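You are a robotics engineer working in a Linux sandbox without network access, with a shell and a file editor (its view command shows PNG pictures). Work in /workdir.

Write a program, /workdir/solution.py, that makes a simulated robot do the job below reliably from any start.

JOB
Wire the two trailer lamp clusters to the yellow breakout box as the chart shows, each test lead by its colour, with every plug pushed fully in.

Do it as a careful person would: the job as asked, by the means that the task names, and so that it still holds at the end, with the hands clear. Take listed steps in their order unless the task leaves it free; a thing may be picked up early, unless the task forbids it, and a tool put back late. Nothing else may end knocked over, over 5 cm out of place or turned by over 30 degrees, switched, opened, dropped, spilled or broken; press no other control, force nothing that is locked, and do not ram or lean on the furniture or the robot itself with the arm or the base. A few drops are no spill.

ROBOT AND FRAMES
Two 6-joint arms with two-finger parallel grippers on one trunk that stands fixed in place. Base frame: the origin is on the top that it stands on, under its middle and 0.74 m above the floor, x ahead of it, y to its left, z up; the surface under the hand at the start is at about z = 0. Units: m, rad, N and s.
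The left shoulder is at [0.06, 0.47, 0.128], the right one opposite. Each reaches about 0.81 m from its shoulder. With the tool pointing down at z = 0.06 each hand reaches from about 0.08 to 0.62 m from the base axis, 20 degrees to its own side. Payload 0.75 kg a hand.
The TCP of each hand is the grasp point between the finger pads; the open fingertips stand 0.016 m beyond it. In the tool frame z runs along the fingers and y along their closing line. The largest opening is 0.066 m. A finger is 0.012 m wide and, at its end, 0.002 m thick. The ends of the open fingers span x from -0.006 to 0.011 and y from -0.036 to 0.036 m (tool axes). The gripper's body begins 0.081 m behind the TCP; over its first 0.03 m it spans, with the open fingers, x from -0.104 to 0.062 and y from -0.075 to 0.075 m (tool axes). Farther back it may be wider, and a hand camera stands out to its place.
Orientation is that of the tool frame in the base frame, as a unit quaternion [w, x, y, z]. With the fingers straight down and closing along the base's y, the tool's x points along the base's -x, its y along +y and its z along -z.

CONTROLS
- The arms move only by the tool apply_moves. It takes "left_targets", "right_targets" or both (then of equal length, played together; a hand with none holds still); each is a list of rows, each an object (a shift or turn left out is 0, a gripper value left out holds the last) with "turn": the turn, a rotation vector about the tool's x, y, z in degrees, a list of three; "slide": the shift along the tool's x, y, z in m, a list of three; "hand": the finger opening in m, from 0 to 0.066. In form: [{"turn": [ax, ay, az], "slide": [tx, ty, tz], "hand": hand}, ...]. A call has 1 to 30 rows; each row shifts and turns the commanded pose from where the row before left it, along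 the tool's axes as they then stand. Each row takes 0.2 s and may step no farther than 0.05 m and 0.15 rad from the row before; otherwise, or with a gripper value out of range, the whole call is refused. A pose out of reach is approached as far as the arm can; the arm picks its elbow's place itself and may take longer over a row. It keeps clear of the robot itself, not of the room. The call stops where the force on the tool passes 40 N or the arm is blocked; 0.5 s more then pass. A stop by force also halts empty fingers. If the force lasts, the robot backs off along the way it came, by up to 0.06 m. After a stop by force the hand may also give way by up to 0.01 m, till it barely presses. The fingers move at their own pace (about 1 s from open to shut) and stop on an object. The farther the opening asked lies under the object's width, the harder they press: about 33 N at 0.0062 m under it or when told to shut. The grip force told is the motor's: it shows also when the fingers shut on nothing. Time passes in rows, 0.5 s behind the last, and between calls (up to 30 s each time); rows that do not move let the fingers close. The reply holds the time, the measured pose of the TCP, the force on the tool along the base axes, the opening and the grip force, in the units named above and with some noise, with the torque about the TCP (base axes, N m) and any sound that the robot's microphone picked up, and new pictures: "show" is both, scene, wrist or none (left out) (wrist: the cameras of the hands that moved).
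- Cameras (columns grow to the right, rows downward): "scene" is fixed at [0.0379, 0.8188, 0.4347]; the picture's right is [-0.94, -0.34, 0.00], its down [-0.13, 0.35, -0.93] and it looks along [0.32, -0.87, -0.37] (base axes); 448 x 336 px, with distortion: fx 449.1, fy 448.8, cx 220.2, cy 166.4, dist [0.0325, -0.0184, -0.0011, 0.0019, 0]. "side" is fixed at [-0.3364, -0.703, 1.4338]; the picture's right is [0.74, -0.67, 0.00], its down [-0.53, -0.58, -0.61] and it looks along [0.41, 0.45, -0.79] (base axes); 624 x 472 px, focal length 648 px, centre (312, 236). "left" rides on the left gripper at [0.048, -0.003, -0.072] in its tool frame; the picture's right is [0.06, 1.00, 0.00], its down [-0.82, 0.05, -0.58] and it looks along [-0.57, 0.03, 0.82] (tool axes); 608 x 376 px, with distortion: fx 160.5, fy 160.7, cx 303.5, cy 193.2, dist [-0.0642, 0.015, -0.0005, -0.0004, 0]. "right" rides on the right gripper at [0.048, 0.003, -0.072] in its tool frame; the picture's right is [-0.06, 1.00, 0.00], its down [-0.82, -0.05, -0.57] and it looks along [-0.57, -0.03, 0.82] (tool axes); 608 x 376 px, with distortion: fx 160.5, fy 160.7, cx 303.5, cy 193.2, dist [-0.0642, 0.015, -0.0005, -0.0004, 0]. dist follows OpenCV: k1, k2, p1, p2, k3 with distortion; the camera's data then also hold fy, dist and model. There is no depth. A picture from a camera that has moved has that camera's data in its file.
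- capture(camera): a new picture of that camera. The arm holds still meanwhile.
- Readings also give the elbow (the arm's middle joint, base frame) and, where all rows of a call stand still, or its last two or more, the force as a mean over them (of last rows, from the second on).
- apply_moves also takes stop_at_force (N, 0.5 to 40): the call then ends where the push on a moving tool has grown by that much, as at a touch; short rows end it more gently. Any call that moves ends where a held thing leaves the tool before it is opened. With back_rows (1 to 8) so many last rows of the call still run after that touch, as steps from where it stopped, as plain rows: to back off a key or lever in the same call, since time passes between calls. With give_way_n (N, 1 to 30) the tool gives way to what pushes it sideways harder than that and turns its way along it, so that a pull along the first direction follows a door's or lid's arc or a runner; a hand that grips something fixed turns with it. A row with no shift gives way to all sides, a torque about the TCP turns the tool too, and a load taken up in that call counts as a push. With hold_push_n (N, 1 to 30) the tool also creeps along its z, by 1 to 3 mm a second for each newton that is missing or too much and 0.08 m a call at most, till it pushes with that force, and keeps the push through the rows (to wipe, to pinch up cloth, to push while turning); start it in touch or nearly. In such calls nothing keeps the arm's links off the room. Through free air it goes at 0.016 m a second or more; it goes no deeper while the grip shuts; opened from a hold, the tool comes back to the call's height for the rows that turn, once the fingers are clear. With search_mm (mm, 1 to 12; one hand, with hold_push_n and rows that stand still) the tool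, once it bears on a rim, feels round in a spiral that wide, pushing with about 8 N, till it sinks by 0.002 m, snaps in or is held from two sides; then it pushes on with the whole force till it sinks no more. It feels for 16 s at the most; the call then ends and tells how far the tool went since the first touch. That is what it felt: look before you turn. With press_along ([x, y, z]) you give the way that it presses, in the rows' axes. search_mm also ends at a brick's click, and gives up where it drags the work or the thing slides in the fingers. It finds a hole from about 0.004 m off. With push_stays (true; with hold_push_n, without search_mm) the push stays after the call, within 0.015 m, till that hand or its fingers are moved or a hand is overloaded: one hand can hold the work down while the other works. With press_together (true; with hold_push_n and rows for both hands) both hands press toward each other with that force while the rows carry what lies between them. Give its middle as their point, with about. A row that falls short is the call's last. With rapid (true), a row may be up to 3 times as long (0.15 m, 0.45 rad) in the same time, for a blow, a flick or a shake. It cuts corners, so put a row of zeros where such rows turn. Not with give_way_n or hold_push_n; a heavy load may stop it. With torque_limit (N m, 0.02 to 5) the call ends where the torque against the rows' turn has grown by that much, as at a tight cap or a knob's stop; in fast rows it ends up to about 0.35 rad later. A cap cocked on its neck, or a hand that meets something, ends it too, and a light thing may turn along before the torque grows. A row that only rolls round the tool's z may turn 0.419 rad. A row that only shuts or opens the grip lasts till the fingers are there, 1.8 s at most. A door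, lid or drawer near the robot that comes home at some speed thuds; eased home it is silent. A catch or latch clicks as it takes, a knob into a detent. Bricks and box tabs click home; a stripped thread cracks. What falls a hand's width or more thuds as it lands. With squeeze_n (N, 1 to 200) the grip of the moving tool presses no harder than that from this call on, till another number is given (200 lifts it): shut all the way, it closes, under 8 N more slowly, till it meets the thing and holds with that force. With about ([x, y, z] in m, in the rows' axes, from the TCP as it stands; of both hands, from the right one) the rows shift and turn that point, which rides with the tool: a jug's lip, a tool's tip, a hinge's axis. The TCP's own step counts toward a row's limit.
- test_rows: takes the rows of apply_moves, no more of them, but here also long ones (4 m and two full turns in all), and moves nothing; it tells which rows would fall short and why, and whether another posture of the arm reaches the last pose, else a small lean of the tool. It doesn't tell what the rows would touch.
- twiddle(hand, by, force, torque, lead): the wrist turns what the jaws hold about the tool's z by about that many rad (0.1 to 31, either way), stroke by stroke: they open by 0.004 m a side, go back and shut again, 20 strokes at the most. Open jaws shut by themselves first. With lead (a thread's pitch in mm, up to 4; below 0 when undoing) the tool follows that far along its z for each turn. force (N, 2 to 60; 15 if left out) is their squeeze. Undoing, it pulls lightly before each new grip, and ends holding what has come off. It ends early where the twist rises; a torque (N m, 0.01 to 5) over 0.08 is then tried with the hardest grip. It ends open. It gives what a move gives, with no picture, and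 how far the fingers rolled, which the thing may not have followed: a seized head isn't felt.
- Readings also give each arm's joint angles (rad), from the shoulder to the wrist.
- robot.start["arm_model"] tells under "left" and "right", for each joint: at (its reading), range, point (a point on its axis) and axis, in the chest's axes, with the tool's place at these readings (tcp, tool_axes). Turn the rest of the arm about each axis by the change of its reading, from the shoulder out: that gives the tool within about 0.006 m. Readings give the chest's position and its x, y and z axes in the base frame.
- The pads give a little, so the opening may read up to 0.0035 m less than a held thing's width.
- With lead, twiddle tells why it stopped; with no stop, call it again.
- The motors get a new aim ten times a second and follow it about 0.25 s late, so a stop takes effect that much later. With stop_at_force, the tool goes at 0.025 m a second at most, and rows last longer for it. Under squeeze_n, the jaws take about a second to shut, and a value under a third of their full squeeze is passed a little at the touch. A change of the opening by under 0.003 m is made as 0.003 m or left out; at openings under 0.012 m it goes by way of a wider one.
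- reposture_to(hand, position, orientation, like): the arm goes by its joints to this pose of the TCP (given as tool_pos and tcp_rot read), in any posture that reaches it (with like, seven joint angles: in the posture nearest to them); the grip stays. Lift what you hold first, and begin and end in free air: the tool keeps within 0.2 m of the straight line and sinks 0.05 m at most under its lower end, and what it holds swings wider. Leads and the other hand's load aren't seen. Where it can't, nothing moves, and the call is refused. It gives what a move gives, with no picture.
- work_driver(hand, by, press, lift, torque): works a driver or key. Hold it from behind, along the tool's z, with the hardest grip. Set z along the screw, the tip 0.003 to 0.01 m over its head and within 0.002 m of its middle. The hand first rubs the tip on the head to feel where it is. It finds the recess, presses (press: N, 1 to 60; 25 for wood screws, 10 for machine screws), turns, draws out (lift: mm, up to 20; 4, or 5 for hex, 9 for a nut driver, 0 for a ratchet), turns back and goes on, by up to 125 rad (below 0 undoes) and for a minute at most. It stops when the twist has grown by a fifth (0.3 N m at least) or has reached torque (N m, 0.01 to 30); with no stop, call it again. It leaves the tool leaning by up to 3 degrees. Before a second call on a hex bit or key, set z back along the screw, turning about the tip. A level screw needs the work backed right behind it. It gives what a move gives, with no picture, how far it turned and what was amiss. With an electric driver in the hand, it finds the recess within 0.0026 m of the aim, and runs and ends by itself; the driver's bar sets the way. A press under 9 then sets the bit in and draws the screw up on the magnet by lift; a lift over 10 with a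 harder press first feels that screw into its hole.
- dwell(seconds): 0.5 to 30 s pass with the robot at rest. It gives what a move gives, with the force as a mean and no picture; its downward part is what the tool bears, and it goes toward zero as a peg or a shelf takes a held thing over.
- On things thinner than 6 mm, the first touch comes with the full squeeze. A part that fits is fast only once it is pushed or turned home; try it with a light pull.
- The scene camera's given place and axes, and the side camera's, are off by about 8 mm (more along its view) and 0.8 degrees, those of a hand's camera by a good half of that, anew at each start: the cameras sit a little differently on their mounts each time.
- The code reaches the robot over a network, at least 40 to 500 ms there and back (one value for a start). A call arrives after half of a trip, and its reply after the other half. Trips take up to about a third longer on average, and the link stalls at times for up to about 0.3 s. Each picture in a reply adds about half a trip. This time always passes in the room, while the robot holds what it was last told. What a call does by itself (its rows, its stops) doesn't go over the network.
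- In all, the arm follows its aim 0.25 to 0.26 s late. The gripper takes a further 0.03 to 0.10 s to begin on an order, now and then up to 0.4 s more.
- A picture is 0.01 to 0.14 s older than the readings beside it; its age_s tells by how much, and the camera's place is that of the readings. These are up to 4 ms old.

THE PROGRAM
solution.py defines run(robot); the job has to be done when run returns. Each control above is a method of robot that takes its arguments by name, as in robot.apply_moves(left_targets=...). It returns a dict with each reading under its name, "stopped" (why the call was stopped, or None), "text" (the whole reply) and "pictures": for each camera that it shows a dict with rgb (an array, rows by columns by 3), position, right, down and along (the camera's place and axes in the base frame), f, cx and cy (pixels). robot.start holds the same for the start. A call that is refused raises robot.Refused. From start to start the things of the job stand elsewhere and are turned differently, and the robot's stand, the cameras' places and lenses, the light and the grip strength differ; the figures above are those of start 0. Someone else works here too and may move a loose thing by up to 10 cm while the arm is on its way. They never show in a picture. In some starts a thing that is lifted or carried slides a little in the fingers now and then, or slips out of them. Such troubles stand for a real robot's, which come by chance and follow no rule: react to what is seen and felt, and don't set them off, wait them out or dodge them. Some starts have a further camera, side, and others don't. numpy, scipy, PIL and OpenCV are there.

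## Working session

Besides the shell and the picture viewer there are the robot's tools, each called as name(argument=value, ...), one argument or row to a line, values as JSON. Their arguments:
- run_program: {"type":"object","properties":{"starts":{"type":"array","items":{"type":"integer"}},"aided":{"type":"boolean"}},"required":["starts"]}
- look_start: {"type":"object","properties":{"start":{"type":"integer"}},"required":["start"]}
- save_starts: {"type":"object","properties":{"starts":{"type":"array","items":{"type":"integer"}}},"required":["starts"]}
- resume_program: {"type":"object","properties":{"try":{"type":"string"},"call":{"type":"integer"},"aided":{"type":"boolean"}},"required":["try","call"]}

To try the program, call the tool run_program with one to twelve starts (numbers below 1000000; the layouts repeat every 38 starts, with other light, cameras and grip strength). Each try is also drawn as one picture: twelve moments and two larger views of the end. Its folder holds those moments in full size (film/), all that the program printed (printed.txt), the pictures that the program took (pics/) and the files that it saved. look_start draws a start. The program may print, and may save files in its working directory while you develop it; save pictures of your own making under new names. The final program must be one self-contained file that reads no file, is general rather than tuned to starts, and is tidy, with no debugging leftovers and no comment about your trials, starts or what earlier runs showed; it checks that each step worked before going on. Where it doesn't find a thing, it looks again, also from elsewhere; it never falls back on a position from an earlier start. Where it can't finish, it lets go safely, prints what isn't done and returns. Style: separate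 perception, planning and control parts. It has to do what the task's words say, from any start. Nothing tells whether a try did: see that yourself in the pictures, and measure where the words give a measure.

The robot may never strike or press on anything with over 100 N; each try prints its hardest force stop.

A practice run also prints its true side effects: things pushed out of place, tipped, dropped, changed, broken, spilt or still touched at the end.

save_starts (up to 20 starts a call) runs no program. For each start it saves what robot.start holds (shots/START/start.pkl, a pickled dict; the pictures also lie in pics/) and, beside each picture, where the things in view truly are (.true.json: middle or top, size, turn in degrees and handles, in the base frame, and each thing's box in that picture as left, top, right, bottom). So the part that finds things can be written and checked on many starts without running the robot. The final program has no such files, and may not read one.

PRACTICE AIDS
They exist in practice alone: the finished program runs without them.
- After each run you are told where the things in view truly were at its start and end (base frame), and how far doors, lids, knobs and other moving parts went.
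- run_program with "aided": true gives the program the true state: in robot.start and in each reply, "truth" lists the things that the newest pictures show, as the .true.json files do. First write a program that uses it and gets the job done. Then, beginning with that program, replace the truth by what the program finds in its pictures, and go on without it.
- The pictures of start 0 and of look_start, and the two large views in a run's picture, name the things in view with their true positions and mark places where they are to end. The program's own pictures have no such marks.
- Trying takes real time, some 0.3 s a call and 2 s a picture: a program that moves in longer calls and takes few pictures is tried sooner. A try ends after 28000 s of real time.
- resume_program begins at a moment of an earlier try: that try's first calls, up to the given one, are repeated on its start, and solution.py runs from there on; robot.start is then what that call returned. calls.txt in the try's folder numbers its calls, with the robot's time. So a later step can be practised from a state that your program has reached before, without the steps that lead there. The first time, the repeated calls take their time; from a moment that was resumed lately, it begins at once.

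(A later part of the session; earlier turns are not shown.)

```bash
cd /workdir/dev; cat src/3_units.py
```

```text
# ======================================================================================
# Perception: the box and the lamp clusters
# ======================================================================================

# Width and height of the print on the labels, in mm.
PRINT_SIZE = {"TURN": (27, 7.3), "STOP": (27, 7.5), "TAIL": (26, 9), "FOG": (26, 9), "58L": (22, 9), "L": (6.5, 9),
              "54G": (24, 9), "54": (15, 9), "R": (7.5, 9), "58R": (24, 9), "LEFT LAMPS": (82, 10), "RIGHT LAMPS": (90, 10)}


def on_face(u, z):
    """The point of a unit's frame that lies u mm right of the face's middle and z mm over the bench."""
    u, z = np.broadcast_arrays(u, z)
    return np.stack([0 * u, -u, z], -1) * MM


class Drawing:
    """A picture of a unit's face, drawn in mm."""

    SCALE = 4

    def __init__(self):
        self.image = np.full((150 * self.SCALE, 250 * self.SCALE, 3), (150, 120, 85), np.float32)

    def pixel(self, u, z):
        return np.stack([np.asarray(u) + 125, 140 - np.asarray(z)], -1) * self.SCALE - 0.5

    def area(self, u, z, width, height):
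        left, top = np.round(self.pixel(u - width / 2, z + height / 2) + 0.5).astype(int)
        return self.image[top:top + round(height * self.SCALE), left:left + round(width * self.SCALE)]

    def disc(self, u, z, diameter, colour):
        centre = tuple(np.round(self.pixel(u, z) * 16).astype(int))
        cv2.circle(self.image, centre, int(diameter * self.SCALE * 8), colour, -1, shift=4)

    def text(self, words, u, z, colour):
        ink = np.zeros((120, 70 * len(words)), np.uint8)
        cv2.putText(ink, words, (10, 90), cv2.FONT_HERSHEY_SIMPLEX, 3, 255, 13)
        x, y, width, height = cv2.boundingRect(ink)
        area = self.area(u, z, *PRINT_SIZE[words])
        ink = cv2.resize(ink[y:y + height, x:x + width], area.shape[1::-1], interpolation=cv2.INTER_AREA)
        area += (np.array(colour) - area) * ink[..., None] / 255

    def template(self, us, zs, blur):
        """The drawing at these columns and rows, blurred by so many mm across and up."""
        pixels = self.pixel(*np.meshgrid(us, zs))
        low = np.maximum(pixels.min((0, 1)).astype(int) - 30, 0)
        high = pixels.max((0, 1)).astype(int) + 30
        part = self.image[low[1]:high[1], low[0]:high[0]]
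        return sample(cv2.GaussianBlur(part, (0, 0), blur[0] * self.SCALE, sigmaY=blur[1] * self.SCALE), pixels - low)


class Unit:
    """The breakout box or a lamp cluster: how its face looks, and where it was last seen."""

    def __init__(self, name, labels, caption=None):
        self.name, self.frame = name, None
        self.width, height, pitch, label_width = (145, 126, 46, 32) if caption else (212, 72, 34, 30)
        self.low = np.array([-8 if caption else 0, -self.width / 2, 0]) * MM
        self.high = np.array([100, self.width / 2, height]) * MM
        self.drawing = Drawing()
        self.drawing.area(0, height / 2 + 3, self.width, height - 6)[:] = (25, 22, 20) if caption else (190, 145, 20)
        self.sockets, self.marks = {}, {}
        for index, label in enumerate(labels):
            u = (index - (len(labels) - 1) / 2) * pitch
            self.sockets[label] = on_face(u, SOCKET_HEIGHT / MM)
            self.drawing.area(u, 54, label_width, 13 if caption else 12.5)[:] = (215, 200, 185)
            self.drawing.text(label, u, 54, (25, 22, 20))
            for diameter, colour in ((15, (165, 130, 90)), (9, (45, 38, 30)), (4.4, (10, 10, 10))):
                self.drawing.disc(u, SOCKET_HEIGHT / MM, diameter, colour)
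            self.marks["label", label] = (u, 54, 38 if caption else 33, 18)
            self.marks["ring", label] = (u, SOCKET_HEIGHT / MM, 17, 17)
        if caption:
            self.drawing.text(caption, 0, 14, (190, 180, 170))
            self.marks["caption", "start"], self.marks["caption", "end"] = (-24, 14, 44, 14), (24, 14, 44, 14)

    def seat(self, label):
        """The pose of a plug that is fully home in a socket."""
        return self.frame @ pose(place=self.sockets[label] - [HALF_BODY, 0, 0])


def make_units():
    units = (Unit("left", ("TURN", "TAIL", "FOG"), "LEFT LAMPS"), Unit("box", ("58L", "L", "54G", "54", "R", "58R")),
             Unit("right", ("STOP", "TAIL", "TURN"), "RIGHT LAMPS"))
    return {unit.name: unit for unit in units}


def correlate(image, valid, template, least_share):
    """Normalised correlation over the valid pixels only, and the valid share, at each offset."""

    def slide(a, b):
        return cv2.matchTemplate(np.ascontiguousarray(a), np.ascontiguousarray(b), cv2.TM_CCORR)

    valid, ones = valid.astype(np.float32), np.ones(template.shape[:2], np.float32)
    count = np.maximum(slide(valid, ones), 1)
    cross = image_spread = template_spread = 0
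    for channel in range(3):
        a = (image[..., channel] - image[..., channel].mean()) * valid
        b = template[..., channel] - template[..., channel].mean()
        sum_a, sum_b = slide(a, ones), slide(valid, b)
        cross = cross + slide(a, b) - sum_a * sum_b / count
        image_spread = image_spread + slide(a * a, ones) - sum_a * sum_a / count
        template_spread = template_spread + slide(valid, b * b) - sum_b * sum_b / count
    score = cross / np.sqrt(np.maximum(image_spread, count) * np.maximum(template_spread, count))
    share = count / ones.size
    return np.where(share >= least_share, score, -1), share


def summit(score):
    """Column, row and height of a score map's highest point, or None if that lies on its border."""
    row, column = np.unravel_index(score.argmax(), score.shape)
    around = score[max(row - 1, 0):row + 2, max(column - 1, 0):column + 2]
    if around.shape != (3, 3) or around.min() <= -1:
        return None
    across, down = (0.5 * (a - c) / min(a - 2 * b + c, -1e-9) for a, b, c in (around[1], around[:, 1]))
    return column + across, row + down, around[1, 1]


def search_face(view, unit, rolls=(0,), yaws=(-12, 0, 12), rise=10):
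    """Looks for a unit's face anywhere ahead. Returns the match's score and the unit's pose in the camera's frame.

    Rolls (degrees) and rise (mm) allow for a camera whose own pose is not well known."""
    step, camera = 2.0, view.camera
    us, zs = np.arange(-unit.width / 2 - 4, unit.width / 2 + 4.1, step), np.arange(68, 4, -step)
    template = unit.drawing.template(us, zs, (1.5, 1.5))
    wall = on_face(*np.meshgrid(np.arange(-330, 330, step), np.arange(68 + rise, 4 - rise, -step)))
    best = (-1, None)
    for roll in rolls:
        from_base = inverse(moved(camera, np.zeros(3), [roll * DEG, 0, 0]))
        for yaw in yaws:
            for distance in np.arange(0.08, 0.42, 0.0125):
                plane = from_base @ flat(camera[0, 3] + distance, camera[1, 3], yaw * DEG)
                pixels = view.lens.project(apply(plane, wall))
                score, share = correlate(sample(view.image, pixels), sample(view.clear, pixels) > 0, template, 0.6)
                score = score * share ** 0.3
                spot = np.unravel_index(score.argmax(), score.shape)
                if score[spot] > best[0]:
                    best = (score[spot], plane @ pose(place=wall[spot] - on_face(us[0], zs[0])))
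    return best


@dataclass
class Sighting:
    """A label, ring or caption of a unit, found in a view."""

    view: View
    unit: Unit
    mark: tuple
    point: np.ndarray
    pixel: np.ndarray


def sight_marks(view, unit, in_camera, reach, covered=(), least=0.72):
    """Finds a unit's marks within reach (mm) of where its pose in the camera's frame puts them."""
    found = []
    for mark, (u, z, width, height) in unit.marks.items():
        points = apply(in_camera, on_face(np.array([u, u + 1, u]), np.array([z, z, z + 1])))
        pixels = view.lens.project(points)
        inside = np.all((pixels[0] > 5) & (pixels[0] < np.array(view.lens.shape[::-1]) - 5))
        if points[0, 2] < 0.04 or not inside or (mark[0] == "ring" and (unit.name, mark[1]) in covered):
            continue
        pixel_size = np.linalg.norm(np.linalg.pinv((pixels[1:] - pixels[0]).T), axis=1)
        if pixel_size.max() > (2.2 if mark[0] == "ring" else 3.2):
            continue
        step = max(0.4, 0.5 * pixel_size.min())
        margin = int(reach / step) + 1

        def grid(extra):
            across, up = int(width / 2 / step) + extra, int(height / 2 / step) + extra
            return u + step * np.arange(-across, across + 1), z - step * np.arange(-up, up + 1)

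        window = view.lens.project(apply(in_camera, on_face(*np.meshgrid(*grid(margin)))))
        template = unit.drawing.template(*grid(0), 0.9 * pixel_size)
        peak = summit(correlate(sample(view.image, window), sample(view.clear, window) > 0, template, 0.62)[0])
        if peak and peak[2] > least:
            seen = on_face(u + (peak[0] - margin) * step, z - (peak[1] - margin) * step)
            found.append(Sighting(view, unit, mark, on_face(u, z), view.lens.project(apply(in_camera, seen))))
    return found


def calibrate(sightings):
    """Fits the errors of the arms' readings and the places of the units to all sightings together."""
    views = list({id(s.view): s.view for s in sightings}.values())
    models = list({id(v.arm): v.arm.model for v in views}.values())
    units = list({s.unit.name: s.unit for s in sightings}.values())
    groups = [(view, unit, [s for s in sightings if s.view is view and s.unit is unit]) for view in views for unit in units]
    groups = [(view, unit, np.array([s.point for s in seen]), np.array([s.pixel for s in seen]))
              for view, unit, seen in groups if seen]
    count = len(models) * len(ERROR_SPREAD)
    places = np.ravel([(*unit.frame[:2, 3], heading(unit.frame)) for unit in units])

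    def misfit(x):
        for model, errors in zip(models, x[:count].reshape(len(models), -1)):
            model.errors = errors * ERROR_SPREAD
        for unit, place in zip(units, x[count:].reshape(-1, 3)):
            unit.frame = flat(*place)
        parts = [(view.project(apply(unit.frame, points)) - pixels).ravel() / 0.4 for view, unit, points, pixels in groups]
        return np.concatenate(parts + [x[:count], (x[count:] - places) / 0.3])

    start = np.concatenate([model.errors / ERROR_SPREAD for model in models] + [places])
    misfit(least_squares(misfit, start, loss="soft_l1", x_scale="jac", max_nfev=30).x)


def fit_unit(sightings, frame, spread):
    """A unit's pose as one camera sees it: the given one, shifted and turned within spread (x, y, z, yaw).

    Also returns the sightings that agree with it."""
    view = sightings[0].view
    points, pixels = np.array([s.point for s in sightings]), np.array([s.pixel for s in sightings])

    def placed(x):
        x = x * spread
        return moved(frame, x[:3], [0, 0, x[3]])

    def misfit(x):
        return np.r_[(view.project(apply(placed(x), points)) - pixels).ravel() / 0.4, x]

    fit = least_squares(misfit, least_squares(misfit, np.zeros(4), loss="soft_l1").x, loss="cauchy", f_scale=2)
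    errors = np.linalg.norm(fit.fun[:-4].reshape(-1, 2), axis=1)
    return placed(fit.x), [s for s, error in zip(sightings, errors) if error < 4]


def track_unit(view, unit, frame, reach, spread, covered, in_camera=None):
    """A unit's pose near the given one, and the number of its marks that bear it out."""
    in_camera = inverse(view.camera) @ frame if in_camera is None else in_camera
    sightings = sight_marks(view, unit, in_camera, reach, covered, least=0.66)
    if not sightings:
        return frame, 0
    found, agreed = fit_unit(sightings, frame, spread)
    return found, len(agreed)


def find_moved_unit(view, unit, covered):
    """The pose of a unit that is no longer where it was, or None."""
    _, in_camera = search_face(view, unit, yaws=range(-36, 37, 12))
    frame = view.camera @ in_camera
    frame, agreed = track_unit(view, unit, flat(*frame[:2, 3], heading(frame)), 10, [0.02, 0.02, 0.002, 0.2], covered, in_camera)
    return frame if agreed >= 3 and np.linalg.norm((frame - unit.frame)[:2, 3]) < 0.15 else None
```

```bash
cd /workdir/dev; cat src/4_plugs.py
```

```text
# ======================================================================================
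# Perception: the leads
# ======================================================================================

# Each colour from brightly lit to shaded, as log(R/G), log(B/G) and log(G) relative to the bench's own colour.
PALETTE = {
    "bench": [(-0.13, 0.1, 0.25), (0, 0, 0), (0.06, -0.07, -0.45), (0.12, -0.05, -1.2)],
    "black": [(-0.12, 0.2, -0.55), (-0.13, 0.25, -1.4), (0.1, 0.15, -1.9), (0.15, 0.1, -2.8)],
    "blue": [(-0.32, 0.45, -0.6), (-0.5, 0.55, -0.05), (-0.75, 0.85, -0.3), (-0.72, 1.05, -1.3), (-0.5, 0.95, -1.9), (-0.3, 0.7, -2.3)],
    "green": [(-0.45, -0.25, -0.25), (-0.7, -0.15, 0.2), (-1.2, -0.5, -0.1), (-1.15, -0.8, -0.8), (-0.6, -0.5, -1.9)],
    "yellow": [(-0.15, -0.4, 0.35), (-0.1, -0.9, 0.25), (0.1, -1.5, -0.05), (0.22, -1.65, -0.7), (0.25, -1.2, -1.4)],
    "brown": [(0.2, -0.07, -0.3), (0.42, -0.33, -0.65), (0.6, -0.62, -1.2), (0.72, -0.65, -1.9), (0.7, -0.3, -2.3)],
    "red": [(0.55, 0.18, -0.4), (1.0, 0.15, -0.95), (1.5, -0.2, -1.7), (1.8, 0, -2.4)],
}
CODE = {name: index + 1 for index, name in enumerate(PALETTE)}
UNSEEN, BENCH = 0, CODE["bench"]

# The part of the bench on which leads are looked for.
WORK_LOW, WORK_HIGH = np.array([0.06, -0.46]), np.array([0.56, 0.58])


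def nearest_colours(relative):
    """The code of the palette's nearest colour for each pixel of a picture divided by the bench's colour."""
    weights = np.float32([10, 10, 3.3])
    shades = [(CODE[name], shade) for name, line in PALETTE.items()
              for a, b in zip(line, line[1:]) for shade in np.linspace(a, b, 5)]
    codes, shades = np.uint8([code for code, _ in shades]), np.float32([shade for _, shade in shades]) * weights
    red, green, blue = np.moveaxis(np.log(relative), -1, 0)
    features = np.stack([red - green, blue - green, green], -1) * weights
    offsets = (shades * shades).sum(1) / 2
    return np.array([codes[np.argmax(row @ shades.T - offsets, 1)] for row in features])


def colour_codes(image, visible, bench_colour):
    """Colour codes of a picture, judged against the bench next to each pixel so that sheen and shadows cancel."""
    image, bench_colour = cv2.GaussianBlur(image, (0, 0), 0.5) + 8, np.float32(bench_colour) + 8
    bare = (nearest_colours(image / bench_colour) == BENCH) * visible
    bare = cv2.erode(bare, np.ones((3, 3))).astype(np.float32)
    weight = cv2.GaussianBlur(bare, (0, 0), 9)[..., None] + 0.02
    relative = image * weight / (cv2.GaussianBlur(image * bare[..., None], (0, 0), 9) + 0.02 * bench_colour)
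    codes = nearest_colours(relative)
    codes[(codes == BENCH) & (relative[..., 1] < 0.5) | (relative.max(-1) < 0.15)] = CODE["black"]
    # Rims of coloured things blur into hues of their own, and the shade beside them is dark.
    for rim, causes in (("black", ("blue", "green", "yellow", "red", "brown")), ("yellow", ("green",)), ("brown", ("yellow", "red"))):
        cause = cv2.dilate(np.isin(codes, [CODE[name] for name in causes]).astype(np.uint8), np.ones((3, 3)))
        codes[(codes == CODE[rim]) & (cause > 0)] = BENCH
    return codes


@dataclass
class Plug:
    colour: str
    frame: np.ndarray
    score: float

    @property
    def place(self):
        return self.frame[:2, 3]


def plug_parts():
    """Points whose convex hulls are a plug's body, its strain relief and the first bit of its cord."""
    angles = np.arange(8) * np.pi / 4

    def ring(x, radius):
        return np.c_[np.full(8, x), radius * np.cos(angles), radius * np.sin(angles)]

    half = np.array([HALF_BODY, HALF_WIDTH, HALF_WIDTH])
    body = np.vstack([corners(-size, size) for size in half - (1 - np.eye(3)) * MM])
    return body, np.vstack([ring(-13, 3.3), ring(-25, 2.3)]) * MM, np.vstack([ring(-25, 1.6), ring(-34, 1.6)]) * MM


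PLUG_PARTS = plug_parts()


class BenchView:
    """What a view shows of the bench and the leads on it, as colour codes."""

    def __init__(self, view, obstacles):
        self.view, self.eye = view, view.camera[:3, 3]
        visible = view.clear.copy()
        for box in obstacles:
            view.hide(visible, *box)
        points = self.grid(WORK_LOW, WORK_HIGH, MM)
        self.pixels = view.project(points)
        self.sharp = np.linalg.norm(points - self.eye, axis=-1) < min(0.4, 3.2 * self.eye[2])
        self.sharp &= sample(visible, self.pixels, cv2.INTER_NEAREST) > 0
        bare = sample(view.image, self.pixels[::4, ::4])[self.sharp[::4, ::4]]
        self.bench_colour = np.median(bare if len(bare) else view.image.reshape(-1, 3), 0)
        self.all_codes = colour_codes(view.image, visible, self.bench_colour)
        self.codes = self.all_codes * visible
        self.plan = sample(self.codes, self.pixels, cv2.INTER_NEAREST) * self.sharp

    @staticmethod
    def grid(low, high, step):
        """Points at the height of a lying plug's axis; rows run along y and columns along x."""
        x, y = np.meshgrid(*(a + step * np.arange(round((b - a) / step) + 1) for a, b in zip(low, high)))
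        return np.stack([x, y, np.full_like(x, HALF_WIDTH)], -1)

    def codes_at(self, points):
        pixels = self.view.project(points)
        return sample(self.codes, pixels.reshape(-1, pixels.shape[-2], 2), cv2.INTER_NEAREST).reshape(pixels.shape[:-1])

    def outline_template(self, frame, step, radius):
        """+1 where the camera sees a plug that lies so, -1 in a band round it; drawn in the plan's plane."""
        size = 2 * round(radius / step) + 1
        shape = np.zeros((size, size), np.uint8)
        for part in PLUG_PARTS:
            rays = apply(frame, part) - self.eye
            spots = self.eye[:2] + rays[:, :2] * (HALF_WIDTH - self.eye[2]) / rays[:, 2:]
            fill_hull(shape, (spots - frame[:2, 3]) / step + size // 2, 1)
        band = cv2.dilate(shape, cv2.getStructuringElement(cv2.MORPH_ELLIPSE, (2 * round(3 * MM / step) + 1,) * 2))
        template = 2 * shape.astype(np.float32) - band
        return template / np.abs(template).sum()

    def match(self, colour, place, headings, step, reach):
        """The plug that best explains the picture within reach of a place, at one of these headings."""
        radius, reach = 44 * MM, round(reach / step) * step
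        codes = self.codes_at(self.grid(place - radius - reach, place + radius + reach, step))
        evidence = np.select([codes == CODE[colour], codes == BENCH, codes == UNSEEN], [1, -1, 0], -0.45).astype(np.float32)
        best = None
        for angle in headings:
            template = self.outline_template(flat(*place, angle, HALF_WIDTH), step, radius)
            _, score, _, spot = cv2.minMaxLoc(cv2.matchTemplate(evidence, template, cv2.TM_CCORR))
            if best is None or score > best.score:
                best = Plug(colour, flat(*(place - reach + step * np.array(spot)), wrap(angle), HALF_WIDTH), score)
        return best

    def refine(self, plug):
        for spread, step, reach in ((12 * DEG, MM, 5 * MM), (3 * DEG, 0.5 * MM, 2 * MM)):
            plug = self.match(plug.colour, plug.place, heading(plug.frame) + np.linspace(-spread, spread, 7), step, reach)
        return plug

    def settle(self, plug):
        """The better fit of a plug and of the one that lies the other way round."""
        reversed_plug = replace(plug, frame=plug.frame @ flat(-3 * MM, 0, np.pi))
        return max(self.refine(plug), self.refine(reversed_plug), key=lambda p: p.score)

    def plugs(self, colour, near=None, least=0.5):
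        """The plugs of a colour that lie on the bench (within 0.06 m of near, if given), best match first."""
        solid = cv2.GaussianBlur((self.plan == CODE[colour]).astype(np.float32), (0, 0), 5)
        found = []
        for _ in range(12):
            _, density, _, spot = cv2.minMaxLoc(solid)
            if density < 0.5:
                break
            cv2.circle(solid, spot, 16, 0, -1)
            place = WORK_LOW + np.array(spot) * MM
            if near is not None and np.linalg.norm(place - near) > 0.06:
                continue
            plug = self.match(colour, place, np.arange(0, 360, 15) * DEG, MM, 12 * MM)
            if plug.score > least - 0.15:
                found.append(self.settle(plug))
        return distinct([plug for plug in found if plug.score > least])

    def find_again(self, plug):
        """A plug that was seen before, as it lies now, or None."""
        unmoved = self.refine(self.match(plug.colour, plug.place, [heading(plug.frame)], MM, 6 * MM))
        found = self.plugs(plug.colour, plug.place)
        if unmoved.score > 0.36:
            found = distinct(found + [replace(unmoved, score=unmoved.score + 0.12)])
        return min(found, key=lambda p: np.linalg.norm(p.place - plug.place), default=None)

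    def foreign_share(self, points, colour):
        """The share of the points (rows of them) that may lie on a lead of another colour."""
        foreign = ~np.isin(self.codes, (UNSEEN, BENCH, CODE[colour]))
        foreign = cv2.morphologyEx(foreign.astype(np.uint8), cv2.MORPH_OPEN, np.ones((2, 2)))
        return sample(foreign, self.view.project(points), cv2.INTER_NEAREST).mean()


def distinct(plugs):
    """The best of each group of plugs that stand for the same one, best first."""
    kept = []
    for plug in sorted(plugs, key=lambda p: -p.score):
        gaps = [abs(apply(inverse(other.frame), plug.frame[:3, 3])[:2]) for other in kept if other.colour == plug.colour]
        if not any(np.all(gap < [28 * MM, 11 * MM]) for gap in gaps):
            kept.append(plug)
    return kept


def edge_shift(view, mask, held, corner, strips):
    """How far outward of where its assumed pose in the tool puts it an edge of a held plug is seen.

    Returns the outward direction in the tool's frame and the distance, or None."""
    edge = apply(held, corner)
    ray = (edge - view.arm.mount[:3, 3]) * [1, 0, 1]
    outward = np.sign(corner[2]) * np.cross(ray, held[:3, 1]) / np.linalg.norm(ray)
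    steps = np.arange(-10, 10.01, 0.1) * MM
    points = edge + steps[:, None] * outward + np.array(strips)[:, None, None] * MM * held[:3, 1]
    pixels = view.lens.project(apply(inverse(view.arm.mount), points))
    own = sample(mask, pixels, cv2.INTER_NEAREST).mean(0)
    share = np.convolve(own, np.ones(25) / 25)
    drop = share[:len(own)] - share[24:]
    index = 25 + np.argmax(drop[25:-25])
    if drop[index] < 0.5:
        return None
    profile = sample(view.image, pixels).mean(0)
    for _ in range(2):
        window = profile[max(index - 18, 0):index + 19]
        inside, outside = window[:6].mean(0), window[-6:].mean(0)
        share = np.clip((window - outside) @ (inside - outside) / (np.sum((inside - outside) ** 2) + 1), 0, 1)
        index = min(max(index - 18, 0) + round(share.sum() - 0.5), len(steps) - 1)
    return outward, steps[index]


def measure_hold(view, colour, held):
    """How far a held plug sits ahead of and above its assumed pose in the tool, or None if it isn't seen.

    This follows from its front top edge and its rear bottom edge, seen against the bench."""
    mask = (BenchView(view, []).all_codes == CODE[colour]).astype(np.uint8)
    mask = cv2.morphologyEx(mask, cv2.MORPH_CLOSE, np.ones((7, 1)))
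    corner = np.array([HALF_BODY, 0, HALF_WIDTH]) - [0.2 * MM, 0, 0.2 * MM]
    axes, shift = held[:3, [0, 2]], np.zeros(2)
    for _ in range(2):
        guess = moved(held, axes @ shift)
        front = edge_shift(view, mask, guess, corner, (-2.5, -1.2, 0, 1.2, 2.5))
        rear = edge_shift(view, mask, guess, -corner, (-5.2, -4.6, 4.6, 5.2))
        if front is None:
            return None
        rows, values = [np.array([1 / 6, 0]), np.array([0, 1 / 2])], [0.0, 0.0]
        for seen, spread in ((front, 0.15), (rear, 0.4)):
            if seen:
                rows.append(seen[0] @ axes / spread)
                values.append(seen[1] / spread + rows[-1] @ shift)
        shift = np.linalg.lstsq(np.array(rows), np.array(values), rcond=None)[0]
    return shift
```

```bash
cd /workdir/dev; cat src/5_arm.py src/6_plan.py
```

```text
# ======================================================================================
# Planning: the arms' geometry
# ======================================================================================

# How far the readings may be off: six joint offsets, the tool's place and turn, height, and two joints' sag.
ERROR_SPREAD = np.r_[[0.03] * 6, [0.004] * 3, [0.015] * 3, 0.003, 0.01, 0.01]
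MOVING_JOINTS = [0, 1, 3, 4, 5, 6]
WRIST_BEND = 4
JOINT_STIFFNESS = np.array([75, 250, 300, 75, 150, 50.0])
JOINT_FRICTION = np.array([2.5, 13, 8, 4, 4, 3.5]) / 1000
LEAST_SLACK = 15 * MM


class ArmModel:
    """An arm's kinematics, and the errors by which its readings differ from the truth."""

    def __init__(self, start, name):
        model, chest = start["arm_model"][name], np.array(start["chest position"])
        self.rest, self.ranges = np.array(model["at"])[MOVING_JOINTS], np.array(model["range"])[MOVING_JOINTS]
        self.points, self.axes = np.array(model["point"])[MOVING_JOINTS] + chest, np.array(model["axis"])[MOVING_JOINTS]
        self.axes = self.axes / np.linalg.norm(self.axes, axis=1)[:, None]
        self.tool = pose(Rotation.from_matrix(np.transpose(model["tool_axes"])).as_matrix(), model["tcp"] + chest)
        self.shoulder, elbow, wrist = self.points[[1, 2, 4]]
        self.wrist = apply(inverse(self.tool), wrist)
        self.span = np.linalg.norm(elbow - self.shoulder) + np.linalg.norm(wrist - elbow)
        self.errors = np.zeros(len(ERROR_SPREAD))

    def forward(self, joints):
        """The tool's pose and the Jacobian at these joint angles."""
        chain, axes, points = np.eye(4), [], []
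        for axis, point, angle in zip(self.axes, self.points, joints - self.rest):
            axes.append(chain[:3, :3] @ axis)
            points.append(apply(chain, point))
            rotation = turn(axis * angle)
            chain = chain @ pose(rotation, point - rotation @ point)
        tool = chain @ self.tool
        return tool, np.vstack([np.cross(axes, tool[:3, 3] - points).T, np.transpose(axes)])

    def solve(self, goal, joints=None):
        """Joint angles that put the tool at a pose, or None."""
        joints = self.rest if joints is None else joints
        for _ in range(40):
            tool, jacobian = self.forward(joints)
            gap = difference(goal, tool)
            if abs(gap).max() < 1e-4:
                return joints
            step = np.linalg.lstsq(jacobian, gap, rcond=None)[0]
            joints = joints + step * min(1, 0.3 / abs(step).max())
        return None

    def slack(self, reading):
        """By how much the arm could reach farther than this reading; negative if it cannot get there."""
        slack = self.span - np.linalg.norm(apply(reading, self.wrist) - self.shoulder)
        if slack < 0:
            return slack
        joints = self.solve(reading)
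        if joints is None or np.any(joints < self.ranges[:, 0] + 0.1) or np.any(joints > self.ranges[:, 1] - 0.1):
            return -0.1
        return slack

    def reaches(self, goal, slack=LEAST_SLACK):
        """Whether the tool can truly take this pose with so much slack, and with the wrist bent enough to steer it."""
        if self.slack(goal) < 0 or abs(self.solve(goal)[WRIST_BEND]) < 0.25:
            return False
        return self.slack(self.reading_for(goal, self.rest)) > slack

    def within_reach(self, reading):
        """The reading, drawn toward the shoulder if it is too far out."""
        inward = (self.shoulder - reading[:3, 3]) * [1, 1, 0]
        for distance in np.arange(0, 0.15, 0.005):
            drawn = moved(reading, inward * distance / np.linalg.norm(inward))
            if self.slack(drawn) > 0.8 * LEAST_SLACK:
                return drawn
        return reading

    def sensitivity(self, joints, reading):
        """How each of the errors shifts and turns the tool."""
        jacobian = self.forward(joints)[1]
        result = np.zeros((6, len(ERROR_SPREAD)))
        result[:, :6], result[:3, 6:9], result[3:, 9:12], result[2, 12] = jacobian, reading[:3, :3], reading[:3, :3], 1
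        for column, joint in ((13, 1), (14, 2)):
            lever = (jacobian[:3, joint] + np.cross(jacobian[3:, joint], -0.12 * reading[:3, 2]))[2]
            result[:, column] = jacobian[:, joint] * lever / 0.4
        return result

    def corrected(self, reading, sensitivity):
        """The tool's true pose at a reading."""
        error = sensitivity @ self.errors
        return moved(reading, error[:3], error[3:])

    def reading_for(self, goal, joints):
        """The reading at which the tool truly has this pose."""
        reading = goal
        for _ in range(2):
            solved = self.solve(reading, joints)
            joints = joints if solved is None else solved
            error = self.sensitivity(joints, reading) @ self.errors
            reading = moved(goal, -error[:3], -error[3:])
        return reading

    def give(self, joints, force, lever):
        """The angles by which the joints' aims must lead them so that the tool exerts a force at a lever."""
        return self.forward(joints)[1].T @ np.r_[force, np.cross(lever, force)] / JOINT_STIFFNESS

    def drag(self, joints, shift, spin=(0, 0, 0)):
        """The angles by which the joints' aims must lead them to overcome their friction in such a motion of the tool."""
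        return JOINT_FRICTION * np.tanh(np.linalg.solve(self.forward(joints)[1], np.r_[shift, spin]) / 0.004)


# ======================================================================================
# Planning: grips, and which plug goes where next
# ======================================================================================

NARROW_OPEN = 24 * MM
CORD_LENGTH = 0.38
HEEL_HEIGHT = 3 * MM
HOVER = 60 * MM

# How far the pin of a dangling lead hangs below the TCP, and the heights at which it is clear of the bench and just lies on it.
HANGING = 0.46
ALOFT, PAID_OUT = HANGING + 0.07, HANGING - 0.12

# The two rolls about its pin, toward the arm's own side, between which a plug is wriggled in; the first is the approach's.
WRIGGLES = np.array([(0, 24), (0, -24), (10, 32), (18, 38)]) * DEG


def gripper_points(opening):
    """Points on the outside of the fingers, their rail and the bracket above it (tool frame)."""
    fingers = [(16, 0, 10, 2.5), (-3, -7, 14, 11.5), (-22, -14, 18, 20.5), (-40, -21, 22, 29.5), (-60, -28, 28, 35.5)]
    body = [(-66, -26, 26, 75), (-95, -26, 26, 75), (-81, -42, 62, 22), (-95, -104, -70, 24), (-130, -104, -70, 24)]
    sections = [(z, x0, x1, half + opening / MM / 2) for z, x0, x1, half in fingers] + body
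    return np.array([(x, y, z) for z, x0, x1, half in sections
                     for x in np.linspace(x0, x1, 3) for y in np.linspace(-half, half, 5)]) * MM


@dataclass(frozen=True)
class Grip:
    """How the fingers take a plug by its sides: leaning forward, turned from its axis, and how far behind its middle."""

    tilt: float
    twist: float
    back: float

    def on(self, plug_frame):
        """The tool's pose for a plug that lies so."""
        rotation = tilted(self.tilt, self.twist)
        heel = turn([0, 0, self.twist]) @ [-5 * MM, 0, HEEL_HEIGHT - HALF_WIDTH] - [self.back, 0, 0.05 * self.back]
        return plug_frame @ pose(rotation, heel - rotation @ FINGER_HEEL)

    @property
    def opening(self):
        return NARROW_OPEN + 20 * MM * abs(np.sin(self.twist))

    @property
    def shut(self):
        """The grip once the closing fingers have turned the plug in line with them."""
        return replace(self, twist=np.pi * round(self.twist / np.pi))


def list_grips(tilts, twists, backs):
    return [Grip(tilt * DEG, twist * DEG, back * MM) for back, twist, tilt in product(backs, twists, tilts)]


SEATING_GRIPS = list_grips((30, 38), (0, 20, -20, 40, -40), (0,))
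SHIFTING_GRIPS = list_grips((30, 15, 45, 0), (0, 20, -20, 40, -40, 180, 150, -150), (0, 18))


def backed(tool, distance):
    """A tool pose drawn back along its fingers."""
    return moved(tool, -distance * tool[:3, 2])


def aloft(arm, place, height=ALOFT):
    """A pose with the fingers level, high over a place, that the arm reaches; or None."""
    goals = (pose(tilted(90 * DEG, yaw * DEG * arm.side), [*place, height]) for yaw in (-15, -30, -45))
    return next((goal for goal in goals if arm.model.reaches(goal, 2 * LEAST_SLACK)), None)


def over_landing(arm, spot):
    """The pose from which the plug that dangles from an arm's lead comes down on a spot, or None."""
    return aloft(arm, apply(spot, PIN_TIP + [10 * MM, 0, 0])[:2])


def rolled(plug_frame, roll):
    """A plug's pose rolled about its pin; a positive roll leans the hand to the left."""
    return plug_frame @ pose(turn([-roll, 0, 0]))


def clearance(points, boxes):
    """The least distance of any of the points from any of the boxes (frame, low, high)."""
    gaps = [1.0]
    for frame, low, high in boxes:
        local = apply(inverse(frame), points)
        gaps.append(np.linalg.norm(np.maximum(0, np.maximum(low - local, local - high)), axis=-1).min())
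    return min(gaps)


def cord_path(first, second):
    """Roughly where a lead's cord lies between its plugs' poses, seen from above."""
    ends = [apply(frame, [-25 * MM, 0, 0])[:2] for frame in (first, second)]
    t = np.linspace(0, 1, 60)[:, None]
    for handle in np.arange(0.02, 0.3, 0.01):
        path = (ends[0] * (1 - t) ** 3 + 3 * (ends[0] - handle * first[:2, 0]) * (1 - t) ** 2 * t
                + 3 * (ends[1] - handle * second[:2, 0]) * (1 - t) * t ** 2 + ends[1] * t ** 3)
        if np.linalg.norm(np.diff(path, axis=0), axis=1).sum() > CORD_LENGTH - 0.02:
            break
    return path


def in_shadow(seat, place):
    """Whether a plug at this place on the bench would lie beneath one that is seated so."""
    x, y, _ = apply(inverse(seat), [*place, 0])
    return x > -50 * MM and abs(y) < 22 * MM


@dataclass
class Step:
    """Pick a plug up with an arm and seat it in a socket, wriggling between rolls, or lay it at a spot on its way there.

    The mate is the pose of the lead's other plug. If the lead is to be lifted clear first, it is where that plug is to land."""

    plug: Plug
    socket: tuple
    mate: np.ndarray
    arm: object = None
    grip: Grip = None
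    rolls: np.ndarray = None
    spot: np.ndarray = None
    lift_clear: bool = False
    cost: float = 0.0


class Scene:
    """What is known of the units, the seated plugs and the loose ones, and of the steps that failed."""

    def __init__(self, shoulders):
        self.units, self.shoulders = make_units(), np.array(shoulders)[:, :2]
        self.seated, self.topmost = set(), None
        self.plugs, self.benches, self.failures = [], [], []

    def seat(self, socket):
        return self.units[socket[0]].seat(socket[1])

    def open_sockets(self, colour):
        return [socket for socket in CHART[colour] if socket not in self.seated]

    def may_be_buried(self, colour):
        """Whether a lead is still loose and may lie under others."""
        return colour != self.topmost and len(self.open_sockets(colour)) == 2

    def obstacles(self, margin=0.0, without=None):
        """Boxes (frame, low, high) round the units and the seated plugs."""
        boxes = [(unit.frame, unit.low, unit.high) for name, unit in self.units.items() if name != without]
        boxes += [(self.seat(socket), np.array([-25, -7, -7]) * MM, np.array([13, 7, 7]) * MM) for socket in self.seated]
        return [(frame, low - margin, high + margin) for frame, low, high in boxes]

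    def failed_grips(self, plug):
        """The grips of the steps that failed with this plug where it lies now."""
        return [step.grip for step in self.failures
                if step.plug.colour == plug.colour and np.linalg.norm(step.plug.place - plug.place) < 25 * MM]

    def trust(self, plug):
        """A plug's score, lowered where it was tried in vain, and by the arms' feet and beyond the lamps, where other things stand."""
        aside = not self.units["right"].frame[1, 3] - 0.135 < plug.place[1] < self.units["left"].frame[1, 3] + 0.2
        aside |= np.linalg.norm(self.shoulders - plug.place, axis=1).min() < 0.14
        return plug.score - 0.2 * aside - min(0.03 * len(self.failed_grips(plug)), 0.2) * (plug.score < 0.7)

    def take_in(self, found):
        """Keeps the likeliest of the plugs found, as many of each colour as are still loose."""
        self.plugs = []
        for colour in CHART:
            likely = [plug for plug in distinct([p for p in found if p.colour == colour]) if self.trust(plug) > 0.47]
            self.plugs += sorted(likely, key=self.trust, reverse=True)[:len(self.open_sockets(colour))]

    def busy_share(self, points, colour):
        """The share of the points (rows of them) at which the nearest view shows neither bench nor this colour."""
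        middle = points.reshape(-1, 3).mean(0)
        codes = np.full(points.shape[:-1], UNSEEN)
        for bench in sorted(self.benches, key=lambda b: np.linalg.norm(b.eye[:2] - middle[:2])):
            codes = np.where(codes == UNSEEN, bench.codes_at(points), codes)
            if np.all(codes != UNSEEN):
                break
        return np.mean(np.where(codes == UNSEEN, 0.1, (codes != BENCH) & (codes != CODE[colour])))

    def clutter(self, plug):
        """How much of the room that the fingers need at a plug is taken by other leads."""
        return self.busy_share(apply(plug.frame, patch(range(-18, 15), range(-14, 15), 6)), plug.colour)


class Planner:
    def __init__(self, scene, arms):
        self.scene, self.arms = scene, arms

    def can_grip(self, arm, plug_frame, grip, slack=LEAST_SLACK):
        tool, outline = grip.on(plug_frame), gripper_points(grip.opening)
        if abs(wrap(heading(plug_frame) + grip.twist)) > 105 * DEG:
            return False
        points = np.vstack([apply(backed(tool, back), outline) for back in (0, 0.02, 0.04, HOVER)])
        if clearance(points, self.scene.obstacles()) < 3 * MM:
            return False
        return arm.model.reaches(tool, slack) and arm.model.reaches(backed(tool, HOVER), slack)

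    def rolls_for(self, arm, socket, grip):
        """The rolls between which an arm can wriggle a plug into a socket, or None."""
        seat, outline = self.scene.seat(socket), gripper_points(2 * HALF_WIDTH)
        others = self.scene.obstacles(without=socket[0])
        for rolls in WRIGGLES * arm.side:
            tools = [grip.shut.on(rolled(seat, roll)) for roll in rolls]
            if all(arm.model.reaches(tool, 22 * MM) and clearance(apply(tool, outline), others) > 2 * MM for tool in tools):
                return rolls
        return None

    def untried(self, grips, plug):
        """The grips, with those that failed on this plug put last."""
        return sorted(grips, key=self.scene.failed_grips(plug).count)

    @staticmethod
    def strain(goal, mate):
        """The cost of dragging a lead's other plug along."""
        return 0.0 if mate is None else 25 * max(0.0, np.linalg.norm((goal - mate)[:2, 3]) - 0.27)

    def hindrance(self, wired, loose):
        """The cost of wiring one lead before another, whose plugs its cord would then lie over or enclose."""
        path = cord_path(*(self.scene.seat(socket) for socket in CHART[wired]))
        costs = []
        for plug in (plug for plug in self.scene.plugs if plug.colour == loose):
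            crossed = np.clip(2 - np.linalg.norm(path - plug.place, axis=1).min() / 0.018, 0, 1)
            enclosed = cv2.pointPolygonTest(path.astype(np.float32), tuple(plug.place), False) > 0
            costs.append(max(crossed, 0.5 * enclosed))
        return 3 * min(costs, default=0) + 0.5 * sum(costs)

    def head_starts(self):
        """For each lead that is not begun, the cost of taking it next rather than following the best order."""
        colours = [colour for colour in CHART if len(self.scene.open_sockets(colour)) == 2]
        hindrances = {pair: self.hindrance(*pair) for pair in permutations(colours, 2)}
        totals = {order: sum(hindrances[pair] for pair in combinations(order, 2)) for order in permutations(colours)}
        return {colour: min(total for order, total in totals.items() if order[0] == colour) - min(totals.values()) for colour in colours}

    def seating(self, task):
        """The step that seats a plug at once, if one arm reaches both it and the socket."""
        plug, seat = task.plug, self.scene.seat(task.socket)
        arms = sorted(self.arms, key=lambda arm: np.linalg.norm(arm.model.shoulder - seat[:3, 3]))
        for grip, arm in product(self.untried(SEATING_GRIPS, plug), arms):
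            rolls = self.rolls_for(arm, task.socket, grip) if self.can_grip(arm, plug.frame, grip) else None
            if rolls is not None:
                buried = sum(in_shadow(seat, other.place) for other in self.scene.plugs if other is not plug)
                cost = self.strain(seat, task.mate) + 6 * buried + abs(grip.twist) + abs(rolls[0])
                return replace(task, arm=arm, grip=grip, rolls=rolls, cost=cost)
        return None

    def spots(self, step, yaw, near):
        """Places (cost, pose) to lay a plug, best first: free of other leads, and with their y close to near."""
        front = min(unit.frame[0, 3] for unit in self.scene.units.values())
        middle = self.scene.units["box"].frame[1, 3]
        zone = np.vstack([patch(range(-44, 33, 2), range(-20, 21, 2), z) for z in (0, 18)])
        spots = []
        for x, y in product(front - np.arange(0.085, 0.25, 0.015), middle + np.arange(-0.32, 0.33, 0.01)):
            spot = flat(x, y, yaw, HALF_WIDTH)
            cost = 25 * self.scene.busy_share(apply(spot, zone), step.plug.colour) + 5 * abs(x - front + 0.11) + 5 * abs(y - near)
            if step.mate is not None:
                cost += 2 * self.strain(spot, step.mate) + 3 * (abs(y - step.mate[1, 3]) < 0.04)
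            spots.append((cost, spot))
        return sorted(spots, key=lambda spot: spot[0])

    def seaters(self, socket):
        """The arms and grips with which a plug that lies straight can be seated in a socket."""
        return [(arm, grip) for arm in self.arms for grip in SEATING_GRIPS[:2] if self.rolls_for(arm, socket, grip) is not None]

    @staticmethod
    def handy(spot, seaters):
        """Whether a plug can be seated from a spot, even if its cord turns it somewhat."""
        turned = [spot @ flat(0, 0, change) for change in (-30 * DEG, 30 * DEG)]
        return any(all(arm.model.reaches(grip.on(frame)) for frame in turned) for arm, grip in seaters)

    def free_spot(self, step, near):
        """The cost and pose of the best handy spot at which a step's arm can lay its plug, or None."""
        seaters = self.seaters(step.socket)
        yaw = np.sign(heading(step.plug.frame)) * 80 * DEG if step.grip.shut.twist else 0.0
        for cost, spot in self.spots(step, yaw, near):
            elsewhere = np.linalg.norm(spot[:2, 3] - step.plug.place) > 0.03 or step.lift_clear
            if elsewhere and self.can_grip(step.arm, spot, step.grip.shut, 25 * MM) and self.handy(spot, seaters):
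                return cost, spot
        return None

    def with_landing(self, step):
        """The step, such that it first lifts the lead clear and lands the other plug on the best free spot."""
        socket = next(socket for socket in CHART[step.plug.colour] if socket != step.socket)
        tail = Step(step.plug, socket, self.scene.seat(step.socket) if step.spot is None else step.spot)
        seaters, best = self.seaters(socket), replace(step, cost=np.inf)
        for cost, spot in self.spots(tail, 0.0, self.scene.seat(socket)[1, 3]):
            if step.cost + cost >= best.cost:
                break
            if over_landing(step.arm, spot) is not None:
                cost += step.cost + 1.5 * (not self.handy(spot, seaters))
                best = min(best, replace(step, mate=spot, lift_clear=True, cost=cost), key=lambda step: step.cost)
        return best

    def shifting(self, task):
        """The step that lays a plug on a free spot on its way to its socket."""
        grips = product(self.untried(SHIFTING_GRIPS, task.plug), self.arms)
        grip, arm = next(((grip, arm) for grip, arm in grips if self.can_grip(arm, task.plug.frame, grip)), (None, None))
        step = replace(task, arm=arm, grip=grip)
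        found = grip and self.free_spot(step, self.scene.seat(task.socket)[1, 3])
        return found and replace(step, spot=found[1], cost=3 + found[0])

    def steps_for(self, colour):
        """The possible next steps with a lead. A plug is shifted if it can't be seated from where it lies, or if that has failed twice."""
        scene = self.scene
        plugs = [plug for plug in scene.plugs if plug.colour == colour]
        ends = [scene.seat(socket) for socket in CHART[colour] if socket in scene.seated]
        stubborn = min((len(scene.failed_grips(plug)) for plug in plugs), default=0) % 4 >= 2
        for plan in (self.shifting, self.seating) if stubborn else (self.seating, self.shifting):
            steps = []
            for plug, socket in product(plugs, scene.open_sockets(colour)):
                mates = [] if scene.may_be_buried(colour) else ends + [other.frame for other in plugs if other is not plug]
                step = plan(Step(plug, socket, next(iter(mates), None)))
                if step:
                    step.cost += 20 * scene.clutter(plug) + 2 * len(scene.failed_grips(plug))
                    steps.append(step)
            if steps:
                break
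        return steps

    def next_step(self, current):
        """The cheapest step; the lead that is in hand at present is preferred."""
        steps, head_starts = [], self.head_starts()
        for colour in CHART:
            for step in self.steps_for(colour):
                step.cost += -4 if colour == current else head_starts.get(colour, -1)
                steps.append(step)
        best = min(steps, key=lambda step: step.cost, default=None)
        if best and self.scene.may_be_buried(best.plug.colour):
            rivals = [step for step in steps if step.plug.colour == best.plug.colour and step.cost < best.cost + 2]
            best = min(map(self.with_landing, rivals), key=lambda step: step.cost)
        return best

    def clear_grip(self, step, bench):
        """A step's grip or, if another cord is in the fingers' way as seen from just over the plug, one on the cord behind it."""
        plug = step.plug

        def cost(grip):
            tool = grip.on(plug.frame)
            level = flat(*apply(tool, FINGER_HEEL)[:2], heading(plug.frame) + grip.twist)
            footprint = apply(level, patch(range(-3, 14), range(-12, 13), 0))
            shaft = np.vstack([footprint + z * MM * tool[:3, 2] / tool[2, 2] for z in range(3, 31, 3)])
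            return bench.foreign_share(shaft, plug.colour) + 0.05 * (grip.back > step.grip.back) + 0.6 * grip.back

        grips = [replace(step.grip, back=back * MM) for back in (18, 26, 32)]
        grips = [step.grip] + [grip for grip in grips if self.can_grip(step.arm, plug.frame, grip, 0.8 * LEAST_SLACK)]
        note("shaft", [cost(grip) for grip in grips])
        return min(grips, key=cost)
```

```bash
cd /workdir/dev; cat src/7_control.py
```

```text
# ======================================================================================
# Control
# ======================================================================================

ROW_SHIFT, ROW_TURN = 0.04, 0.13


class Mishap(Exception):
    """A step did not work out."""


class Snag(Mishap):
    """A cord holds the arm back."""


def between(first, last):
    """Poses at a row's distance from each other, on the straight way from one pose to another."""
    gap = difference(last, first)
    count = int(max(np.linalg.norm(gap[:3]) / ROW_SHIFT, np.linalg.norm(gap[3:]) / ROW_TURN)) + 1
    return [moved(first, gap[:3] * share, gap[3:] * share) for share in np.arange(1, count + 1) / count]


class Arm:
    """An arm's latest state. Readings and commands are in the motors' terms; tool is the true pose."""

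    def __init__(self, start, name):
        self.name, self.side = name, 1 if name == "left" else -1
        picture = start["pictures"][name]
        self.model, self.lens = ArmModel(start, name), Lens(picture)
        self.update(start)
        axes = Rotation.from_matrix(np.transpose([picture["right"], picture["down"], picture["along"]]))
        self.mount = inverse(self.reading) @ pose(axes.as_matrix(), picture["position"])
        self.command, self.adrift, self.view = self.reading, True, None

    def update(self, reply):
        rotation = Rotation.from_quat(np.roll(reply[self.name + "_tcp_rot"], -1))
        self.reading = pose(rotation.as_matrix(), reply[self.name + "_tool_pos"])
        self.joints = np.array(reply[self.name + "_joint angles"])[MOVING_JOINTS]
        self.opening, self.force = reply[self.name + "_gripper_width"], reply[self.name + "_force"]

    @property
    def tool(self):
        return self.model.corrected(self.reading, self.model.sensitivity(self.joints, self.reading))

    @property
    def held_back(self):
        """Whether the tool trails its command, or is pulled at, by more than friction and weight account for."""
        lag, friction = difference(self.command, self.reading), 20 + 18 * np.exp(-max(self.model.slack(self.reading), 0) / 0.075)
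        trails = np.linalg.norm(lag[:2]) > (19 + 25 * max(self.reading[2, 3] - 0.15, 0)) * MM or lag[2] > 36 * MM
        return trails or np.linalg.norm(lag[3:]) > 6 * DEG or np.linalg.norm(self.force) > friction

    def way_through(self, goals):
        """Commands, a row apart and all within reach, that take the tool through these true poses."""
        way = [self.command]
        for goal in goals:
            last = self.model.within_reach(self.model.reading_for(goal, self.joints))
            way += [self.model.within_reach(command) for command in between(way[-1], last)]
        return way[1:]

    def rows_through(self, commands):
        """Rows that take the command in straight lines through these poses."""
        rows = []
        for goal in commands:
            for command in between(self.command, goal):
                shift, spin = difference(command, self.command).reshape(2, 3) @ self.command[:3, :3]
                rows.append({"slide": shift.tolist(), "turn": (spin / DEG).tolist()})
                self.command = command
        return rows


class Rig:
    """Moves the arms and keeps their state."""

    def __init__(self, robot):
        self.robot = robot
        self.arms = [Arm(robot.start, name) for name in ("left", "right")]
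        self.heard = ""

    def call(self, control, moving, **arguments):
        """Makes a call and takes in its reply. If it ends early, the moving arms' commands are no longer known exactly."""
        try:
            reply = control(**arguments)
        except self.robot.Refused as refusal:
            trouble = f"a move was refused: {refusal}"
        else:
            trouble = reply["stopped"] or "out of reach" in reply["text"] and "a pose was out of reach"
            self.heard += str(reply.get("heard", ""))
            for arm in self.arms:
                arm.update(reply)
                if arm.name in reply.get("pictures", {}):
                    arm.view = View(arm, reply["pictures"][arm.name]["rgb"])
        if trouble:
            for arm in moving:
                arm.command, arm.adrift = arm.reading, True
            raise Mishap(trouble)

    def anchor(self, arm, goal):
        """Goes to a pose by the joints, which ties the command to a known pose."""
        arm.command = arm.model.within_reach(arm.model.reading_for(goal, arm.joints))
        orientation = np.roll(Rotation.from_matrix(arm.command[:3, :3]).as_quat(), 1)
        self.call(self.robot.reposture_to, [arm], hand=arm.name, position=arm.command[:3, 3].tolist(),
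                  orientation=orientation.tolist(), like=list(self.robot.start[arm.name + "_joint angles"]))
        arm.adrift = False

    def drive(self, commands, opening=None, look=False):
        """Takes each arm's command through its poses; opening is given to all of them at the start."""
        rows = {arm: arm.rows_through(way) or [{}] for arm, way in commands.items()}
        length = max(len(each) for each in rows.values())
        if look and length > 1:
            length += 1
        for each in rows.values():
            each.extend({} for _ in range(length - len(each)))
            if opening is not None:
                each[0]["hand"] = float(opening)
        for first in range(0, length, 30):
            targets = {arm.name + "_targets": each[first:first + 30] for arm, each in rows.items()}
            self.call(self.robot.apply_moves, rows, show="wrist" if look and first + 30 >= length else "none", **targets)

    def move(self, goals, **options):
        """Takes each arm's tool through true poses, to within the joints' friction."""
        self.drive({arm: arm.way_through(poses) for arm, poses in goals.items()}, **options)

    def carry(self, arm, goals, look=False):
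        """Moves like that in short stages, and ends where a cord holds the arm back."""
        way, stage = arm.way_through(goals), []
        for command in way:
            stage.append(command)
            if command is way[-1] or np.linalg.norm((command - arm.command)[:3, 3]) > 0.025:
                self.drive({arm: stage}, look=look and command is way[-1])
                stage = []
                if arm.held_back:
                    note("snag", difference(arm.command, arm.reading) / MM, arm.force, arm.reading[:3, 3])
                    raise Snag("a cord is caught")

    def glide(self, arm, goal):
        """Moves so gently that a dangling lead hardly swings."""
        shift, spin = difference(arm.way_through([goal])[-1], arm.command).reshape(2, 3)
        shares = (1 - np.cos(np.linspace(0, np.pi, 20)[1:])) / 2
        self.drive({arm: [moved(arm.command, share * shift, share * spin) for share in shares]})

    def steer(self, arm, point, places, rotation=None, look=False):
        """Takes a point of the tool through places, making up at each for what it missed the one before by.

        The joints' friction stays the same only while they keep moving one way, so the tool must already
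        have come along this line. The first step also makes up for what it misses a rotation by."""
        for place in places:
            tool = arm.tool
            goal = tool[:3, :3] if rotation is None else rotation
            gap, rotation = difference(pose(goal, place - goal @ point), tool), None
            self.drive({arm: [moved(arm.command, gap[:3], gap[3:])]}, look=look and place is places[-1])

    def rest(self, seconds):
        self.call(self.robot.dwell, [], seconds=seconds)

    def set_opening(self, arm, opening):
        self.drive({arm: []}, opening=opening)


class Push:
    """Presses a point of the tool along a direction with a chosen force, by leading the soft joints that far.

    The tool must have come along that direction."""

    def __init__(self, rig, arm, point, direction):
        self.rig, self.arm, self.point, self.direction = rig, arm, point, direction
        self.rotation, self.start, self.roll = arm.tool[:3, :3], apply(arm.tool, point), 0.0
        lead = np.linalg.solve(arm.model.forward(arm.joints)[1], difference(arm.command, arm.reading))
        self.sag = lead - arm.model.drag(arm.joints, 0.02 * direction)

    @property
    def advance(self):
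        return (apply(self.arm.tool, self.point) - self.start) @ self.direction

    def joints_at(self, roll):
        """The joint angles that put the point where it has got to, at a roll, and the point's lever there."""
        rotation = turn(-roll * self.direction) @ self.rotation
        goal = pose(rotation, self.start + self.advance * self.direction - rotation @ self.point)
        joints = self.arm.model.solve(self.arm.model.reading_for(goal, self.arm.joints), self.arm.joints)
        if joints is None:
            raise Mishap("the socket is out of reach")
        return joints, rotation @ self.point

    def press(self, force, roll):
        """Presses from where the point has got to, while the tool rolls about the line of the push to a new angle."""
        model, commands, spin = self.arm.model, [], (self.roll - roll) * self.direction
        for angle in np.linspace(self.roll, roll, int(np.ceil(abs(roll - self.roll) / (0.85 * ROW_TURN))) + 1):
            joints, lever = self.joints_at(angle)
            shift = np.cross(lever, spin) if roll != self.roll else 0.02 * np.sign(force) * self.direction
            lead = self.sag + model.drag(joints, shift, spin) + model.give(joints, force * self.direction, lever)
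            commands.append(model.forward(joints + lead)[0])
        self.roll = roll
        self.rig.drive({self.arm: commands})
```

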